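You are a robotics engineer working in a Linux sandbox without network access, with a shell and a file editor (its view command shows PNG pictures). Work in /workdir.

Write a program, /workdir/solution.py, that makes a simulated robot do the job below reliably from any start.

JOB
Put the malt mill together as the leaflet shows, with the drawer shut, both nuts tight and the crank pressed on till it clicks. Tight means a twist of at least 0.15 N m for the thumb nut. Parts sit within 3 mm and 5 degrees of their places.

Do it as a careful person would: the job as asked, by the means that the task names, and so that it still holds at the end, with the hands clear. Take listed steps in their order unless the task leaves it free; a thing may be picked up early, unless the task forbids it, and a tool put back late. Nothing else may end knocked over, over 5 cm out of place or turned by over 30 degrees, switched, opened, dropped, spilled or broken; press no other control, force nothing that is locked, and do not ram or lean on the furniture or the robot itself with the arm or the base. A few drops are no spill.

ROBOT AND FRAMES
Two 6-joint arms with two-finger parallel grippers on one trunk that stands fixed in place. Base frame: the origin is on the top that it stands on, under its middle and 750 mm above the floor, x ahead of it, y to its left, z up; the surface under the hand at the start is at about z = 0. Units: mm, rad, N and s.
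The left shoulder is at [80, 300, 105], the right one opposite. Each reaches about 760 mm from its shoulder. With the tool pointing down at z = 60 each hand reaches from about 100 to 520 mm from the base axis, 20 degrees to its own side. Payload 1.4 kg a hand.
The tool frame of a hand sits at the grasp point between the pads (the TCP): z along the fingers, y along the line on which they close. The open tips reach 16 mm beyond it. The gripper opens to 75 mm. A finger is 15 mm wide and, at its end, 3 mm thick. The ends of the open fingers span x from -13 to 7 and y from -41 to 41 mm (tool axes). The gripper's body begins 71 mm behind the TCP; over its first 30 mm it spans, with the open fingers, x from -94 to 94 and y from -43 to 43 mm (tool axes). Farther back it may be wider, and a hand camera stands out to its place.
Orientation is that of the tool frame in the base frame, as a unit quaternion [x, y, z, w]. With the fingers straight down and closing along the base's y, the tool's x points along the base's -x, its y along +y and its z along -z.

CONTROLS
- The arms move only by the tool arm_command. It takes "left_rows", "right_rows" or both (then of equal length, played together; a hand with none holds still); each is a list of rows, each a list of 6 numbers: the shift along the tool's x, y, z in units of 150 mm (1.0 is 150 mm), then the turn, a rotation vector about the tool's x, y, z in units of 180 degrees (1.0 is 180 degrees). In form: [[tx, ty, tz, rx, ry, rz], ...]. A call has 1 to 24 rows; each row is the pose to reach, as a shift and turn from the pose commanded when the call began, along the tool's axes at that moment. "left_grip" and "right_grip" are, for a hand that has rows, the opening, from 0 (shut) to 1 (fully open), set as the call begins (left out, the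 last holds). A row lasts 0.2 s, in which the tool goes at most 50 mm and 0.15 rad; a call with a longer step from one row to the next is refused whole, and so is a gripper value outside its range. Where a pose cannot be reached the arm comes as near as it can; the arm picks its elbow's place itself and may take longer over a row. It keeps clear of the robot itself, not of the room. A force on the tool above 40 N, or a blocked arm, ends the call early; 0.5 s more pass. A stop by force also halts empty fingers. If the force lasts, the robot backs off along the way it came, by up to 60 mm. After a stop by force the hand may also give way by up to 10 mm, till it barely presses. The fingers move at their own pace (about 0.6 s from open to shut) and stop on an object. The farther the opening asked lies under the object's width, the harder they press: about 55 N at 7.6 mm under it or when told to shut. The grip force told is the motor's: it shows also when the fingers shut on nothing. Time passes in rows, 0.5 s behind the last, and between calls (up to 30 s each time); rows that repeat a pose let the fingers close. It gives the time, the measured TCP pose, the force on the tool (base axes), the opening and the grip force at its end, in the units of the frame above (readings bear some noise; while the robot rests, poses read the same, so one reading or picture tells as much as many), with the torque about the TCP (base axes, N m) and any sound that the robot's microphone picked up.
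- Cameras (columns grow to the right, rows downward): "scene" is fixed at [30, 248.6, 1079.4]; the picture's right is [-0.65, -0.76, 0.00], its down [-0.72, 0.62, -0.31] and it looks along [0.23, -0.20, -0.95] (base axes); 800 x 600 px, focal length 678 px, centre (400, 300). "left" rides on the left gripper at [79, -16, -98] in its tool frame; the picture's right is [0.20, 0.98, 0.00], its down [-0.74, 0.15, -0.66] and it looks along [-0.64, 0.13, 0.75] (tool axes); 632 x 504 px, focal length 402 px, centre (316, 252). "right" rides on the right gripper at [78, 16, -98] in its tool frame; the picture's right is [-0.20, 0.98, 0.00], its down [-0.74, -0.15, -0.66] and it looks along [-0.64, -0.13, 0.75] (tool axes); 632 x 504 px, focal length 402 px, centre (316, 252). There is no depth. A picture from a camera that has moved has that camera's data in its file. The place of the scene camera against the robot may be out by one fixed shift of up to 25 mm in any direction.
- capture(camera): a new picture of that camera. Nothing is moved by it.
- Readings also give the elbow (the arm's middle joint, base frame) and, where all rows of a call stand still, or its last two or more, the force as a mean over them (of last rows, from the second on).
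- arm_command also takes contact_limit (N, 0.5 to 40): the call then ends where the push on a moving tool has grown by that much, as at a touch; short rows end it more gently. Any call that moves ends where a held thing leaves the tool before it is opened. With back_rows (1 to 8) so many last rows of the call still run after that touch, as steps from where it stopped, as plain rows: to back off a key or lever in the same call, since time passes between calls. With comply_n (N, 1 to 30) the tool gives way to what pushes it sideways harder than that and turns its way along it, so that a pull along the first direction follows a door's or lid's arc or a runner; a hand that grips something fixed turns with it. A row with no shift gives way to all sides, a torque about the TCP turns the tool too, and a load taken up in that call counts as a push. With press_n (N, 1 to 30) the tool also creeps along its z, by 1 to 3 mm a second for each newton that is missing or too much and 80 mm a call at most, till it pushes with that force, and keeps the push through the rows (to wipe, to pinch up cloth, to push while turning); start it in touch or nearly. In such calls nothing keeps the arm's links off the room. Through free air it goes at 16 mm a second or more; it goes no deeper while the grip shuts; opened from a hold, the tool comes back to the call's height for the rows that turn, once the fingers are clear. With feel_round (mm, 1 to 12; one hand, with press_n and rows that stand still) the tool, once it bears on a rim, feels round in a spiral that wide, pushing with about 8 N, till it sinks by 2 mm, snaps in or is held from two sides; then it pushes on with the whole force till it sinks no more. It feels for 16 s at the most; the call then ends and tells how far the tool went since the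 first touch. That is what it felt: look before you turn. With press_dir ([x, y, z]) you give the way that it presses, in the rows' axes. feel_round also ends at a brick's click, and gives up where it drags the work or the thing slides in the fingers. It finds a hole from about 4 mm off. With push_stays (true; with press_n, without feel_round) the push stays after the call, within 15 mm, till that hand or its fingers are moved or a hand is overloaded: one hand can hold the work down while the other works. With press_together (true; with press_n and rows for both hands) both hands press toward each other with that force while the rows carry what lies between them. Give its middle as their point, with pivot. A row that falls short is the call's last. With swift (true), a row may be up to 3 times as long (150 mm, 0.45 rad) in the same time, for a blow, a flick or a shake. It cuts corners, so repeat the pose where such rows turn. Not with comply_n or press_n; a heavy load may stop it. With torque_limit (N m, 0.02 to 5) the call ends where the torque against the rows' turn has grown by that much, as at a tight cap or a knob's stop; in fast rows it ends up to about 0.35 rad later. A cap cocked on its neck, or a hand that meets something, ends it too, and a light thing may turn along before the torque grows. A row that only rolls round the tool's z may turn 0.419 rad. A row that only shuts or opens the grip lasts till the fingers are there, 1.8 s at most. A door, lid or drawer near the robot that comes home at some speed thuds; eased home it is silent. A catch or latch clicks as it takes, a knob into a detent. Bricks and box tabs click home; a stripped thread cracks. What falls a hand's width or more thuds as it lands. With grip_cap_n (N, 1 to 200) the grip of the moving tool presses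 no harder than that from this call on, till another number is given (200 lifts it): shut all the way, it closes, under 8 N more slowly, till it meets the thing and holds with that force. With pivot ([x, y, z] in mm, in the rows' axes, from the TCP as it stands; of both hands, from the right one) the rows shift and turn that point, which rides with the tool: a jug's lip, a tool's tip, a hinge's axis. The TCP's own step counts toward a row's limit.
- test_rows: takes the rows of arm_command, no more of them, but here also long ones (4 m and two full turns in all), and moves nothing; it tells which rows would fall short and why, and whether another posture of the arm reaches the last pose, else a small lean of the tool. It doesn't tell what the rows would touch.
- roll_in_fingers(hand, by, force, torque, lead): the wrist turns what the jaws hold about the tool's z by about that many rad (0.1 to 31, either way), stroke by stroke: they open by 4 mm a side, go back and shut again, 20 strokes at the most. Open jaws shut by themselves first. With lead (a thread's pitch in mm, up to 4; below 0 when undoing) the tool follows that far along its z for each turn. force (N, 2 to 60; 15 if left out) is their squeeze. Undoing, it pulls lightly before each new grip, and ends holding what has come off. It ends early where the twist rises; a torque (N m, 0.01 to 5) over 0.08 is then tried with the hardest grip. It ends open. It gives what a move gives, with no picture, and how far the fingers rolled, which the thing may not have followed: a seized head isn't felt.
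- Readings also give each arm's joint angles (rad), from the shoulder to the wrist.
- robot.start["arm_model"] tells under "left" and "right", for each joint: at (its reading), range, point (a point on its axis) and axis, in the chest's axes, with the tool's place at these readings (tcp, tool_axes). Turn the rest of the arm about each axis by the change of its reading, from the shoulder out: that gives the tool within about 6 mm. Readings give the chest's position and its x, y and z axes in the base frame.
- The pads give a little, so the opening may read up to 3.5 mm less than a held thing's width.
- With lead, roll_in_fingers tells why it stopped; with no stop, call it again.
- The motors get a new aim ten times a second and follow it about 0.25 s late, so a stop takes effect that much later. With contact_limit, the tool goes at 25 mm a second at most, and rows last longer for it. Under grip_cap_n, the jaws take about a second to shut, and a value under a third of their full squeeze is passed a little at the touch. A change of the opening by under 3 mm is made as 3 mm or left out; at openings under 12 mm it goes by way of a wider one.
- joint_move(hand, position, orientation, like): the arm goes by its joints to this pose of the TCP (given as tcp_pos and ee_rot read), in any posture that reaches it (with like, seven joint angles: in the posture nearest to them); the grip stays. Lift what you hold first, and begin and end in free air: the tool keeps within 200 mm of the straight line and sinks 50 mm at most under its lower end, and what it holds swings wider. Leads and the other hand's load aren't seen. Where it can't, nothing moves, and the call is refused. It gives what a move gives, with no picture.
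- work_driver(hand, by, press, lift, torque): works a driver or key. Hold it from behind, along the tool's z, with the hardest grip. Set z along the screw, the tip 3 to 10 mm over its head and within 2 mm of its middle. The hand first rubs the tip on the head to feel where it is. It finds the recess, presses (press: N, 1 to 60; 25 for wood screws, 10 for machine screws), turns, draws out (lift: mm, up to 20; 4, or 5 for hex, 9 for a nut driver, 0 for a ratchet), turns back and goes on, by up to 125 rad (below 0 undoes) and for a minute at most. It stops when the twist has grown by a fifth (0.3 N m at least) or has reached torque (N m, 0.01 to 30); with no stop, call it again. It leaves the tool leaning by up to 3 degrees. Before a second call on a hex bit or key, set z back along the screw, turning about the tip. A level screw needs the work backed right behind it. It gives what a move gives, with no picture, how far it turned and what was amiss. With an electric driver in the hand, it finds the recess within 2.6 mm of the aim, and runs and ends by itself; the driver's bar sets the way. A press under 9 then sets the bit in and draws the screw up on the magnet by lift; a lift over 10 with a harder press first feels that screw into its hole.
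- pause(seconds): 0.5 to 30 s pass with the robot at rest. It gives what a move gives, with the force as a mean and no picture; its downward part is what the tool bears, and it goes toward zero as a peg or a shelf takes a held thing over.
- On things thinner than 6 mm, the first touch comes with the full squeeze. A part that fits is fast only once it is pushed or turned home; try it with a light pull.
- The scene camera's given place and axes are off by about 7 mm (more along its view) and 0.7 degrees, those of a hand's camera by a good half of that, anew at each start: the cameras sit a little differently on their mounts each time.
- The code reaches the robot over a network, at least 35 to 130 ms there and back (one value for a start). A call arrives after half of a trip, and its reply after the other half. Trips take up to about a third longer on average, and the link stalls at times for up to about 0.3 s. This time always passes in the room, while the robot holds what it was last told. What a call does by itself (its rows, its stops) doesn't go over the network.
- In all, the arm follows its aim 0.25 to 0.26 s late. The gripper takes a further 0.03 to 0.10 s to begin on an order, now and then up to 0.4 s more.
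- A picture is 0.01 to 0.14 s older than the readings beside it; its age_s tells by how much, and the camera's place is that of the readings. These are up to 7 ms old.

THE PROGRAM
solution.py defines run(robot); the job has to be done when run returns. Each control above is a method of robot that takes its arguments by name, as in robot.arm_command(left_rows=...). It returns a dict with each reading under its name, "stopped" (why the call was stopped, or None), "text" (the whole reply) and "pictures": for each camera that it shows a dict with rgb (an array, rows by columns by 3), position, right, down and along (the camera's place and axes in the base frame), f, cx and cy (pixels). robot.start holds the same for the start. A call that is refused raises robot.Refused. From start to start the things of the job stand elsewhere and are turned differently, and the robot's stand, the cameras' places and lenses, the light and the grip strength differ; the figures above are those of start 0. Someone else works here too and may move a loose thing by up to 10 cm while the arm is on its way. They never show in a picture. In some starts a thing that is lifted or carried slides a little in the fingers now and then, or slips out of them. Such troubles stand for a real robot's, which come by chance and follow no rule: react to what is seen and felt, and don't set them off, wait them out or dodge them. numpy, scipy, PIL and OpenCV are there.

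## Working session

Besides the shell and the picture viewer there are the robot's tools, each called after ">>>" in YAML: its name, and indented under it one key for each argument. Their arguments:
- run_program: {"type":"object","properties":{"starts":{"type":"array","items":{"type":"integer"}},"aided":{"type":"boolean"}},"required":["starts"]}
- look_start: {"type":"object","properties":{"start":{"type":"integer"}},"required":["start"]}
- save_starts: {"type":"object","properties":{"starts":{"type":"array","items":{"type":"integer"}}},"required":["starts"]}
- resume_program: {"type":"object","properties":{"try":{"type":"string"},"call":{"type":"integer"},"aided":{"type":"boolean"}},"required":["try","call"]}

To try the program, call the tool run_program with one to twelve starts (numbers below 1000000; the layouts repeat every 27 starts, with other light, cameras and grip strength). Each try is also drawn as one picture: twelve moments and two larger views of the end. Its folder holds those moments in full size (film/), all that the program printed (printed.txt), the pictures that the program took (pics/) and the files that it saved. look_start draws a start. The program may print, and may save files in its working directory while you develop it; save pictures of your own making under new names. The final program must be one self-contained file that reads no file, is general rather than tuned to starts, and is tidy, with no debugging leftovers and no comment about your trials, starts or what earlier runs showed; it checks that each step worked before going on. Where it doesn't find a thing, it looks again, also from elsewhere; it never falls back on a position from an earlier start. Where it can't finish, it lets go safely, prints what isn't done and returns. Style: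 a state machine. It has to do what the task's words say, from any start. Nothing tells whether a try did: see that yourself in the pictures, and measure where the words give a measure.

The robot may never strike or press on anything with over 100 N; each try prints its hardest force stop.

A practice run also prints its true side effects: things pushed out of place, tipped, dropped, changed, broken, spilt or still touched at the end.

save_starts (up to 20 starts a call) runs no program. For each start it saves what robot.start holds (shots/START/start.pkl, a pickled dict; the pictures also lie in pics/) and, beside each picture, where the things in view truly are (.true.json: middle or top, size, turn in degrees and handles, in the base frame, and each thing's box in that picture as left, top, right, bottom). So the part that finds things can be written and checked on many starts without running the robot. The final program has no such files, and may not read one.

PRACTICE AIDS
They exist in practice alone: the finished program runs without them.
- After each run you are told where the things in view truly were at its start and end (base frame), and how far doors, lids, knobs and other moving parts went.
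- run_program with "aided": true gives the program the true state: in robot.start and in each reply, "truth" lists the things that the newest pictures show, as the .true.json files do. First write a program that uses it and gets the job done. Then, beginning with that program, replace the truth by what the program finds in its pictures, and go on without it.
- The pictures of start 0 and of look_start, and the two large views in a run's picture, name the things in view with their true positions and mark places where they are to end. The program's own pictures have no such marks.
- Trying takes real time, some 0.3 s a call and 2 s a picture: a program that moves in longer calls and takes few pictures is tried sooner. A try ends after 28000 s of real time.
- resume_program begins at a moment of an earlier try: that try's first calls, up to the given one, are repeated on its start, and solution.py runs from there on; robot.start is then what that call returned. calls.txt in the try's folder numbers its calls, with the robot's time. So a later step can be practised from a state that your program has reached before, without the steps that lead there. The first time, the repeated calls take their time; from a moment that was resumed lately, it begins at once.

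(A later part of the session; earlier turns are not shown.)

```bash
cd /workdir; wc -l src/*; cat build.sh; cat dev/ed.py
```

```text
   172 src/10_geometry.py
   254 src/20_shapes.py
   164 src/30_belief.py
   263 src/40_vision.py
   256 src/50_motion.py
   308 src/60_world.py
   200 src/70_grasps.py
    75 src/75_floor.py
   284 src/80_skills.py
   250 src/90_job.py
     1 src/dev_0.py
    23 src/dev_a.py
    23 src/dev_b.py
    77 src/dev_hooks.py
     7 src/dev_survey.py
  2357 total
#!/bin/bash
# build.sh [dev files..]: joins src/NN_*.py (+ dev files) into solution.py
cd /workdir; cat src/[0-9]*.py > solution.py
if [ $# -gt 0 ]; then cat src/dev_hooks.py >> solution.py; for f in "$@"; do cat src/dev_$f.py >> solution.py; done; fi
python3 -m py_compile solution.py
import os
def _p(f): return '/workdir/src/'+os.path.basename(f)
def sub(f,a,b):
    f=_p(f); s=open(f).read(); assert s.count(a)==1,(f,a[:60],s.count(a)); open(f,'w').write(s.replace(a,b))
def cut(f,a,b,new):
    f=_p(f); s=open(f).read(); assert s.count(a)==1,(f,a[:60],s.count(a)); i=s.index(a); j=len(s) if b is None else s.index(b,i+1); open(f,'w').write(s[:i]+new+s[j:])
def add(f,new):
    open(_p(f),'a').write(new)
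M='50_motion.py'; W='60_world.py'; G='70_grasps.py'; K='80_skills.py'; J='90_job.py'; V='40_vision.py'; B='30_belief.py'; S='20_shapes.py'; H='dev_hooks.py'
```

```bash
cd /workdir; cat src/90_job.py; cat src/80_skills.py
```

```text
# ------------------------------------------------------------------------------------------ job

DRAWER_HOME = pose((0, -9.7, 7.9))
ROLLS = about(X, np.arange(-2, 3) * PI / 12)
TURNS = np.arange(-12, 12) * PI / 12


class Task:
    """One step of the leaflet: any one of the `parts` goes into the seat, by the skill `feed`, and is then made fast."""

    def __init__(self, label, parts, seat, feed, fasten=None):
        self.label, self.parts, self.seat, self.feed, self.fasten = label, parts, seat, feed, fasten
        self.part, self.done, self.setbacks = None, False, 0

    def misfit(self):
        """The nearest of the seat's poses, and how far the part is from it in mm and rad, leaving out turns that do not matter."""
        local, homes = inv(self.seat.base.pose) @ self.part.pose, self.seat.poses
        axes = [X] if self.part.shape is CRANK else [X, Y, Z] if self.part.shape.spin is None else [self.part.shape.spin]
        home = homes[gap(homes, local)[1].argmin()]
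        return home, norm((local - home)[:3, 3]), max(norm((local - home)[:3, :3] @ axis) for axis in axes)


class Job(Worker):
    """The state machine: each state is a method that returns the next one."""
    PATIENCE = 8      # setbacks that are borne in one task

    def __init__(self, robot):
        super().__init__(robot)
        frame, (drive, short) = self.frame, self.rollers
        slot_shorts = [0, 6, 11, 15, 18, 21]
        self.tasks = [
            Task("the drawer", [self.drawer],
                 Seat(frame, DRAWER_HOME, -122 * Y, [45, 55, 65], detours=inv(DRAWER_HOME) @ drawer_at_mouth(*DRAWER_ENTRY[0])),
                 self.enter_drawer, self.shut_drawer),
            Task("the drive roller", [drive], Seat(frame, pose((0, -SLOT_Y, AXLE_Z)) @ ROLLS, 46 * Z, slot_shorts), self.insert),
            Task("the short roller", [short], Seat(frame, pose((0, SLOT_Y, AXLE_Z)) @ HALF_TURN[:, None] @ ROLLS, 46 * Z, slot_shorts), self.insert),
            *(Task("a bearing cap", self.caps, Seat(frame, pose((x, 0, CHEEK_TOP)) @ HALF_TURN, 26 * Z, [0, 3, 6, 9]), self.insert)
              for x in (-STUD_X, STUD_X)),
            *(Task("a thumb nut", self.nuts, Seat(frame, pose((x, 0, 152.2)) @ about(Z, TURNS), 19 * Z, [8], detours=about(Z, [-SWEEP, SWEEP])),
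                   self.feed_nut) for x in (-STUD_X, STUD_X)),
            Task("the crank", [self.crank], Seat(drive, pose(92.3 * X) @ about(X, TURNS), 20 * X, [3], np.abs(TURNS)), self.insert, self.press_crank),
            Task("the hopper", [self.hopper], Seat(frame, pose(LEDGE_Z * Z) @ HALF_TURN, 82 * Z), self.insert),
            Task("the lid", [self.lid], Seat(self.hopper, pose(143 * Z) @ QUARTER_TURNS, 15 * Z), self.insert)]
        self.task, self.move, self.stand, self.stood_for = self.tasks[0], None, None, None
        self.state = self.look_round

    def run(self):
        while self.state:
            if TRACE: dev_state(self)
            try:
                self.state = self.state()
            except Setback as setback:
                print(f"{self.task.label}: {setback}")
                self.task.setbacks += 1
                self.state = self.choose if self.task.setbacks < self.PATIENCE else self.give_up

    @property
    def holder(self):
        return next((hand for hand in self.hands if hand.load), None)

    # ---- states

    def look_round(self):
        self.survey()
        for thing in self.things:
            if not thing.known and thing is not self.leaflet:
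                thing.last_spot = self.boards[0].middle if self.boards[0].known else thing.last_spot
                with contextlib.suppress(Setback):
                    self.relocate(thing)
        return self.choose

    def choose(self):
        """Works out, from what is known, what is to be done next."""
        if not self.explored:
            return self.look_round
        task = next((task for task in self.tasks if not task.done), None)
        if not task:
            return self.finish
        self.task = task
        if not self.frame.known:
            self.relocate(self.frame)
        if self.holder:
            return self.carry
        taken = [other.part for other in self.tasks if other.done]
        task.parts = [part for part in task.parts if part not in taken]
        for part in task.parts:
            if not part.known:
                self.relocate(part)
        if task in self.tasks[:2] and self.stood_for is not task:
            return self.stand_frame
        return self.fetch

    def stand_frame(self):
        """Slides the frame to where the drawer can be put in, and then to where the rest of the work is within reach."""
        slides = Slides(self.obstacles([self.frame]), self.frame.pose)
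        if self.stand is None:
            work = self.work_stand(slides)
            self.stand = slides.stands[self.drawer_stand(slides, work) if self.task is self.tasks[0] else work]
            if TRACE: print('   stand', self.stand[:2, 3], log(self.stand)[5] / DEG, 'from', self.frame.pose[:2, 3], log(self.frame.pose)[5] / DEG)
        far, turn = gap(self.frame.pose, self.stand)
        if far < 12 and turn < 7 * DEG:
            self.stand, self.stood_for = None, self.task
            return self.choose
        self.drag(slides.path(slides.nearest(self.stand)))
        return self.stand_frame

    def fetch(self):
        """Picks up a part, with a grasp that takes it to its seat or else to a stopover."""
        task = self.task
        for thing in (*task.parts, task.seat.base):
            if thing.shape.spin is X:
                thing.relabel(about(X, np.arctan2(-thing.pose[2, 1], thing.pose[2, 2])))
        move, part = min(((plan(self.hands, part, task.seat), part) for part in task.parts), key=lambda option: option[0].cost)
        if move.cost > 2 * REGRASP_COST:
            for thing in task.parts:
                stopover = plan(self.hands, thing, stopovers(self.hands, thing, self.rests(thing), task.seat))
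                if stopover.cost < min(move.cost, 50):
                    move, part = stopover._replace(home=None), thing
        if not move.hand:
            raise Setback("no grasp is found")
        if TRACE: print('   fetch', part.name, '%.1f' % move.cost, move.hand.name, move.grasp[:3, 3], 'lean', lean(part.pose @ move.grasp), 'stopover' if move.home is None else move.short)
        task.part, self.direct = part, move.home is not None
        seated = part.rides_on(self.frame)
        self.pick(move, part)
        self.lift(move.hand, -task.seat.length * task.seat.way_in if seated else LIFT * Z)
        return self.carry

    def carry(self):
        """Takes what is held to its seat, or puts it down to be taken anew."""
        hand, task = self.holder, self.task
        move = plan_held(hand, task.seat) if self.direct else NO_MOVE
        if np.isinf(move.cost):
            seat = stopovers(self.hands, hand.load, self.rests(hand.load), task.seat)
            move = plan_held(hand, seat)
            if np.isinf(move.cost):
                raise Setback("no place is found to put it down")
            if TRACE: print('   stopover', '%.1f' % move.cost, move.home[:3, 3], move.home[2, :3])
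            self.set_down(move, seat)
            return self.choose
        self.move = move
        self.hover(move, task.seat)
        return self.feed

    def feed(self):
        move, seat, part = self.move, self.task.seat, self.task.part
        try:
            self.task.feed(move, seat)
        except Setback:
            if move.hand.load:
                move.hand.relax()
                left = (seat.along(move.home, seat.length) - part.pose)[:3, 3] @ seat.way_in
                self.lift(move.hand, left * seat.way_in)
            raise
        if move.hand.load:
            self.release(move.hand, self.frame, spread(0.7, DEG))
        if self.task.fasten:
            self.look(move.hand.other, self.frame, part)
            return self.fasten
        part.put(move.home, spread(1.5, 1.5 * DEG), seat.base)
        return self.check

    def fasten(self):
        self.task.fasten()
        return self.check

    def check(self):
        """Measures the part on the mill, from as many places as it takes to be sure."""
        task, part = self.task, self.task.part
        seen, sights = [], []
        for k, hand in enumerate(2 * sorted(self.hands, key=lambda hand: norm(hand.pose[:3, 3] - part.middle))):
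            if k >= 2:
                self.park(hand.other)
            if part in (self.look(hand, self.frame, part) if k < 2 else self.observe(hand, [self.frame, part], part.middle, away_from=sights)):
                sights.append(unit(part.middle - hand.camera.pose[:3, 3]))
            if k and sights and np.trace(self.belief.cov(part.seen_from(self.frame)[1])[:3, :3]) < 1:
                break
        if not sights:
            part.lose()
            raise Setback("it is not in its seat")
        home, far, turn = task.misfit()
        if TRACE: print('   check', k, len(sights), log(inv(task.seat.base.pose @ home) @ part.pose) * np.repeat([1, 57.3], 3))
        if far > 2.5 or turn > 4 * DEG:
            raise Setback(f"it sits {far:.0f} mm and {turn / DEG:.0f} degrees off")
        task.done = True
        return self.choose

    def give_up(self):
        """Puts down what is held and clears the hands."""
        with contextlib.suppress(Setback):
            if self.holder:
                seat = Seat(None, self.rests(self.holder.load), 25 * Z)
                move = plan_held(self.holder, seat)
                if np.isfinite(move.cost):
                    self.set_down(move, seat)
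        return self.finish

    def finish(self):
        for hand in self.hands:
            with contextlib.suppress(Setback):
                self.park(hand)
        left = [task.label for task in self.tasks if not task.done]
        print("Not done: " + ", ".join(left) + "." if left else "The mill is put together.")

    # ---- where the frame is to stand

    def work_stand(self, slides):
        """The arm beside the rollers works best with the frame's length across its reach and the crank's end ahead."""
        side = np.sign(self.rollers[0].pose[1, 3]) if self.rollers[0].known else -1
        out = slides.stands[:, :2, 3] - LINK_ENDS[0, :2] * (1, side)
        askew = np.arccos(np.clip((unit(out) * (slides.stands @ about(Z, -side * 80 * DEG))[:, :2, 0]).sum(1), -1, 1))
        return np.argmin(((norm(out) - 320) / 60) ** 2 + (askew / (15 * DEG)) ** 2 + (15 / np.maximum(slides.room, 1)) ** 2
                         + (np.maximum(190 - slides.stands[:, 0, 3], 0) / 30) ** 2 + slides.costs / 600)

    def drawer_stand(self, slides, work):
        """A stand, little off the way to the stand `work`, with room and reach for the drawer before its mouth."""
        room = np.minimum(slides.floor.room_round(slides.stands, (-75, 85), (-205, -60)), slides.room - 5)
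        costs = np.where(room > 4, (slides.costs + slides.costs_from(work)) / 150 + 8 / np.maximum(room, 4), np.inf)
        best = np.inf, None
        for _ in range(50):
            k = costs.argmin()
            if costs[k] + 3.5 > best[0] or np.isinf(costs[k]):
                break
            with self.frame.supposed(slides.stands[k]):
                cost = costs[k] + min(plan(self.hands, self.drawer, self.task.seat).cost, 12)
                with self.drawer.supposed(self.task.seat.along(DRAWER_HOME, 55)):
                    cost += plan(self.hands, self.drawer, Seat(self.frame, DRAWER_HOME, -55 * Y), POKES).cost
            best = min(best, (cost, k), key=lambda option: option[0])
            far, turn = gap(slides.stands[np.isfinite(costs)], slides.stands[k])
            costs[np.nonzero(np.isfinite(costs))[0][(far < 45) & (turn < 15 * DEG)]] = np.inf
        if best[1] is None:
            raise Setback("there is no room for it before the frame")
        return best[1]

    # ---- what some parts need beyond that

    def shut_drawer(self):
        self.push(self.drawer, DRAWER_HOME, -Y, 12)

    def feed_nut(self, move, seat):
        self.insert(move, seat, 3)
        self.screw(move)

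    def press_crank(self):
        self.push(self.crank, self.rollers[0].local @ pose(92.3 * X), X, 20)


def run(robot):
    Job(robot).run()


# --------------------------------------------------------------------------------------- skills

SWEEP = 55 * DEG              # a stroke on a nut goes this far to either side
FRAME_FRICTION = 14
DRAWER_ENTRY = [(4, -6, 4, 1), (4, 7, 4, 1), (-4, 7, -1, 1), (-5, 9, -2.5, 0.5), (-5, 13, -3, 0), (-4, 20, -2, 0), (1.4, 30, 1, 0)]


def drawer_at_mouth(side_gap, depth, top_gap, skew):
    """The drawer's pose on the frame, given by how an upper back corner stands in the mouth and how far that corner leads."""
    return pose((71.5 - side_gap, depth - 60, 60.4 - top_gap), skew * np.array([-12, 0, 8]) * DEG) @ pose((-70.1, -54.3, -51.1))


class Worker(World):
    """The world, and the skills that change it."""

    def survey(self):
        for hand in self.hands:
            self.rise(hand)
        for hand in self.hands:
            self.park(hand)
        views = []
        for hand in self.hands:
            own = self.tour(hand, TABLE_SPOTS[TABLE_SPOTS[:, 1] * hand.side > -130], 11)
            self.park(hand)
            self.learn_mount(own[::2])
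            views += own
        for view in views:
            view.place()
            view.overlook([])
        if not self.first_sight(views):
            raise Setback("the frame is not found")
        self.calibrate(views, [self.frame], ((0.6, 0.45), (0.45, 0.4), (0.3, 0.4), (0.25, 0.35)))
        self.face_frame(views)
        self.find(self.leaflet, views, (520, -250), (720, 250))
        large = [self.drawer, self.lid, self.hopper]
        for thing in large:
            self.find(thing, views)
        for board, side in zip(self.boards, (-1, 1)):
            self.find(board, views, (200, 275 * side - 175), (450, 275 * side + 175))
        self.calibrate(views, large + self.boards, ((0.3, 0.35), (0.15, 0.3)))
        self.find_rollers(views)
        for thing in (self.crank, *self.caps, *self.nuts):
            self.find(thing, views)
        self.explored = True

    def neighbours(self, thing, point):
        """The other things that come near the point."""
        return [other for other in self.things if other.known and not other.rides_on(thing) and other is not self.leaflet
                and other.shape.heights(apply(inv(other.pose), point)[None]).min() < 50]

    def pick(self, move, thing):
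        hand, pinch = move.hand, move.pinch
        self.park(hand.other)
        hand.grip(pinch.wide)
        hand.travel(hand.model.solve(thing.pose @ move.grasp @ back(APPROACH)))
        for distance in (15, 0):
            tool = thing.pose @ move.grasp
            if thing not in self.look(hand, *self.neighbours(thing, tool[:3, 3]) * (distance > 0), thing):
                thing.lose()
                raise Setback(f"the {thing.name} is not where it was")
            tool = thing.pose @ move.grasp
            if np.isinf(pick_costs(hand, thing, pinch, tool[None], need=0)[0]):
                hand.line(hand.pose @ back(APPROACH - 15 - 2 * distance))
                raise Setback(f"the {thing.name} has to be taken another way")
            hand.line(tool @ back(distance), 10)
        hand.settle(tool, 0.8, 2)
        hand.grip(0, pinch.force)
        if not max(pinch.width - 4.5, 0.4 * pinch.width) < hand.opening < pinch.width + 2:
            hand.grip(pinch.wide)
            hand.line(hand.pose @ back(APPROACH))
            thing.doubt(NUDGED)
            raise Setback(f"the fingers missed the {thing.name}")
        to_thing = adjoint(inv(inv(hand.pose) @ thing.pose))
        thing.attach(hand.model, to_thing @ spread((0.4, 1.5, 0.4), np.array([2.5, 1.5, 2.5]) * DEG) @ to_thing.T)
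        hand.load, hand.pinch = thing, pinch

    def lift(self, hand, shift):
        top = pose(shift) @ hand.pose
        hand.line(top, 8)
        hand.settle(top, 4, 2)
        self.look(hand, hand.load)

    def guide(self, hand, goal, way, step=4.0, give=np.inf, most=np.inf):
        """Takes the tool along `way` to the pose `goal` in short steps, making up for the lag after each.

        It stops where it trails by `give` mm or pushes with `most` N, and returns how far it is short of the goal.
        """
        hand.spring = np.zeros(6)
        for _ in range(60):
            left = (goal[:3, 3] - hand.pose[:3, 3]) @ way
            if TRACE and (VERBOSE or left < 0.4 or hand.lag @ way > give): print('      left %.1f' % left, 'off', hand.pose[:3, 3] - goal[:3, 3] + left * way, '%.1f' % (gap(goal, hand.pose)[1] / DEG), 'lag', hand.lag, 'F', hand.force.round())
            if left < 0.4 or hand.lag @ way > give or -hand.force @ way > most:
                break
            aim = pose(-way * max(left - step, 0)) @ goal
            if not hand.line(between(pose(way * min(left, step)) @ hand.pose, aim, 0.6)):
                break
        return (goal[:3, 3] - hand.pose[:3, 3]) @ way

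    def hover(self, move, seat):
        """Brings the load to the outer end of the seat's way, and lines it up by what both cameras see."""
        hand, thing = move.hand, move.hand.load
        things = list(dict.fromkeys([self.frame, seat.base, thing]))

        def tool(distance):
            return seat.along(move.home, distance) @ inv(thing.local)

        self.park(hand.other)
        outside = hand.model.solve(tool(seat.length + np.array([15, 10, 5, 0])))
        hand.travel(outside[np.argmax(joint_room(outside) > 0)])
        seen = self.look(hand, *things)
        spot = seat.along(move.home, seat.length)[:3, 3]
        sights = [unit(spot - hand.camera.pose[:3, 3])]
        for _ in range(2):
            seen += self.observe(hand.other, things, spot, [hand.model.solve(tool(move.short))], sights)
            if all(thing in seen for thing in things):
                break
            sights.append(unit(spot - hand.other.camera.pose[:3, 3]))
        if self.frame not in seen:
            self.frame.lose()
            raise Setback("the frame is not where it was")
        hand.line(tool(seat.length), 5)
        self.look(hand, *things)
        hand.settle(tool(seat.length), 1.2)

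    def insert(self, move, seat, within=1.5):
        """Feeds the load into the seat; where it catches, it is drawn back a little and aimed anew."""
        hand, thing = move.hand, move.hand.load
        way, aside = seat.way_in, np.zeros(3)
        for attempt in range(8):
            left = self.guide(hand, pose(aside) @ seat.along(move.home, move.short) @ inv(thing.local), way, give=3 + 3 * norm(way[:2]))
            if left < within:
                return
            for eye in (hand.other, hand):
                self.look(eye, *dict.fromkeys([self.frame, seat.base, thing]))
            if TRACE: print('    caught', log(inv(seat.along(move.home, move.short + left)) @ thing.pose) * np.repeat([1, 57.3], 3))
            hand.relax()
            hand.line(pose(-3 * way) @ hand.pose)
            aside = np.cross(way, RANDOM.normal(size=3)) * 0.15 * attempt
            hand.settle(pose(aside) @ seat.along(move.home, move.short + left + 3) @ inv(thing.local), 1.2)
        raise Setback(f"the {thing.name} does not go in")

    def enter_drawer(self, move, seat):
        """Leads the drawer in by an upper back corner, rests that in the mouth's corner and swings the rest in after it."""
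        hand, way = move.hand, seat.way_in
        tools = self.frame.pose @ np.array([drawer_at_mouth(*stage) for stage in DRAWER_ENTRY]) @ inv(self.drawer.local)
        hand.settle(tools[0], 1.2)
        hand.follow(hand.model.solve(tools[1:]), 0.12)
        for _ in range(3):
            left = (seat.along(move.home, move.short)[:3, 3] - self.drawer.pose[:3, 3]) @ way
            if TRACE: print('      left %.1f' % left, log(inv(seat.along(move.home, move.short + left)) @ self.drawer.pose) * np.repeat([1, 57.3], 3), 'F', hand.force.round())
            if left < 4:
                return
            hand.line(pose(min(left, 10) * way) @ hand.pose, 4)
        if left > 14:
            raise Setback("the drawer does not go in")

    def release(self, hand, onto, noise, retreat=RETREAT):
        thing, tool = hand.load, hand.pose
        hand.relax()
        thing.attach(onto, noise)
        hand.load = None
        hand.grip(hand.pinch.loose)
        hand.settle(tool, 1.5, 1)
        hand.line(tool @ back(retreat), 8)

    def rests(self, thing):
        """Poses at which the thing can be put down, on the most open spots: a row for each side that it can lie on."""
        spots = np.array(list(itertools.product(range(140, 461, 10), range(-460, 461, 10), [0.0])))
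        reach = norm((thing.shape.corners - thing.shape.pieces[0].mean(0))[:, :2]).max()
        room = Floor(self.obstacles([thing]), over_boards=True).room(spots) - reach
        for board in self.boards:
            if board.known:
                outside = (np.abs(apply(inv(board.pose), spots))[:, :2] - board.shape.high[:2]).max(1)
                spots[outside < 0, 2] = board.pose[2, 3] + BOARD_TOP
                room[np.abs(outside) < 0.8 * reach + 5] = -np.inf
        worth = np.minimum(room, 45) - 0.05 * np.abs(norm(np.abs(spots[:, :2]) - LINK_ENDS[0, :2]) - 300) - 0.03 * norm(spots - thing.middle)
        chosen = []
        while len(chosen) < 7 and (not chosen or room[worth.argmax()] > 8 and worth.max() > -np.inf):
            chosen.append(spots[worth.argmax()])
            worth[norm(spots - chosen[-1]) < 110] = -np.inf
        lying = np.array([thing.shape.resting(up, np.inf)[0] for up in thing.shape.ups])
        return (pose(chosen)[:, None] @ about(Z, np.arange(24) * PI / 12)).reshape(-1, 4, 4) @ lying[:, None]

    def set_down(self, move, seat):
        hand, thing = move.hand, move.hand.load
        self.park(hand.other)
        hand.travel(hand.model.solve(seat.along(move.home, seat.length) @ inv(thing.local)))
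        self.look(hand, *self.neighbours(thing, move.home[:3, 3]), thing)
        self.guide(hand, seat.along(move.home, -4) @ inv(thing.local), -Z, give=2.5)
        self.release(hand, None, spread(1, 2 * DEG), APPROACH)
        if not self.look(hand, thing):
            thing.lose()

    def push(self, thing, home, out, most):
        """Pushes a thing that is part way in its seat on the frame home with the fingertips, with `most` N at the most."""
        seat = Seat(self.frame, home, out * max((thing.local - home)[:3, 3] @ out, 1))
        move = plan(self.hands, thing, seat, POKES)
        if not move.hand:
            raise Setback(f"no hand can push the {thing.name}")
        hand, way = move.hand, seat.way_in
        self.park(hand.other)
        hand.grip(0)
        hand.travel(hand.model.solve(thing.pose @ move.grasp @ back(APPROACH)))
        self.look(hand, self.frame, thing)
        hand.line(thing.pose @ move.grasp @ back(10), 10)
        self.look(hand, self.frame, thing)
        hand.settle(thing.pose @ move.grasp, 1.5, 3)
        left = self.guide(hand, pose((Poke.STAND_OFF + 4) * way) @ seat.along(home, 0) @ move.grasp, way, 6, most=most)
        hand.relax()
        hand.line(pose(-8 * way) @ hand.pose @ back(15), 8)
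        thing.put(pose(max(left - 4, 0) * out) @ home, spread(1 + 2 * np.abs(out), DEG), self.frame)
        return hand

    def drag(self, path):
        """Slides the frame by one of its rails along as much of the path as one grasp allows."""
        frame, pinch, best = self.frame, PINCHES[FRAME][0], (0, 0)
        for hand in self.hands:
            costs = pick_costs(hand, frame, pinch, frame.pose @ pinch.tools)
            tools = path[::3] @ pinch.tools[:, None]
            strains, q = strain(hand, np.stack([tools, tools @ back(APPROACH)], 2))
            gains = np.isfinite(np.cumsum(strains, 1)).sum(1) - costs - 0.2 * np.where(np.isfinite(strains), strains, 0).max(1)
            for g in np.argsort(-gains)[:8]:
                if gains[g] > -np.inf:
                    postures = q[g, :max(np.isfinite(np.cumsum(strains[g])).sum(), 1), 0]
                    count = np.cumprod(hand.clearance(postures, pinch.wide, [frame, hand.other]) > 5).sum()
                    best = max(best, (gains[g] - len(postures) + count + 20, count, Move(0, hand, pinch, pinch.tools[g], None, 0)), key=lambda option: option[0])
        if best[1] < 2:
            raise Setback("no hand can slide the frame")
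        _, count, move = best
        hand, start = move.hand, frame.pose
        self.pick(move, frame)
        path = (path if count == len(path[::3]) else path[:3 * count - 2]) @ inv(start) @ frame.pose
        try:
            for k in range(0, len(path) - 1, 7):
                part = path[k:k + 8]
                shift, turn = (part[-1] - part[0])[:3, 3], log(inv(part[0]) @ part[-1])[5] * Slides.ARM
                force, twist = (FRAME_FRICTION * value / np.hypot(norm(shift), turn) for value in (shift, turn))
                twist = twist * Slides.ARM + np.cross(frame.pose[:3, 3] - hand.pose[:3, 3], force)[2]
                moved = hand.exert(part[1:] @ inv(frame.local), force, twist / 1000 * Z)
                if TRACE: print('      drag', log(inv(part[-1]) @ frame.pose) * np.repeat([1, 57.3], 3), hand.force.round(), hand.torque * 10)
                if not moved or frame.pose[2, 2] < np.cos(7 * DEG) or gap(part[-1], frame.pose)[0] > 25:
                    raise Setback("the frame does not slide as it should")
        finally:
            if hand.load:
                for _ in range(2):
                    hand.exert(hand.pose[None], np.zeros(3))
                hand.spring = np.zeros(6)
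                self.release(hand, None, spread(1.5, 1.5 * DEG), APPROACH)
                self.leave(frame)
                self.look(hand, frame)

    def screw(self, move):
        """Turns the held nut down its stud, stroke by stroke, till it is tight."""
        hand, nut = move.hand, move.hand.load
        axis = self.frame.pose @ move.home
        middle = inv(axis) @ hand.pose

        def stroke(tool, angle, sink, **options):
            shares = np.linspace(0, 1, 13)[1:]
            tools = axis @ pose(np.outer(shares, -sink * Z), np.outer(shares, angle * Z)) @ inv(axis) @ tool
            return hand.follow(hand.model.solve(tools), 1.2, **options)

        angle = SWEEP
        for k in range(40):
            z = hand.pose[2, 3]
            free = stroke(hand.pose, -angle, 1, torque_limit=0.25)
            print(k, free, 'z %.1f %.1f' % (z, hand.pose[2, 3]), hand.force.round(), hand.torque * 10, round(hand.opening, 1), [t['centre'] for t in self.robot.now if 'nut' in t['name'] and t['centre'][2] > 100])
            if not free:
                break
            if hand.load:
                nut.attach(self.frame)
                hand.load = None
            hand.grip(hand.pinch.width + 8)
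            here = inv(axis) @ hand.pose
            stroke(hand.pose, (SWEEP - log(here @ inv(middle))[5]), 0)
            nut.doubt(spread((0.1, 0.1, 0.5), 0.003))
            self.look(hand, self.frame, nut); print('     nut', nut.local[:3, 3], nut.local[:2, 2] * 57)
            hand.settle(pose((nut.local[2, 3] - move.home[2, 3]) * Z) @ axis @ about(Z, SWEEP) @ move.grasp, 1.2, 2)
            hand.grip(0, 25)
            angle = 2 * SWEEP
        hand.grip(hand.pinch.width + 8)
        hand.line(hand.pose @ back(RETREAT))
```

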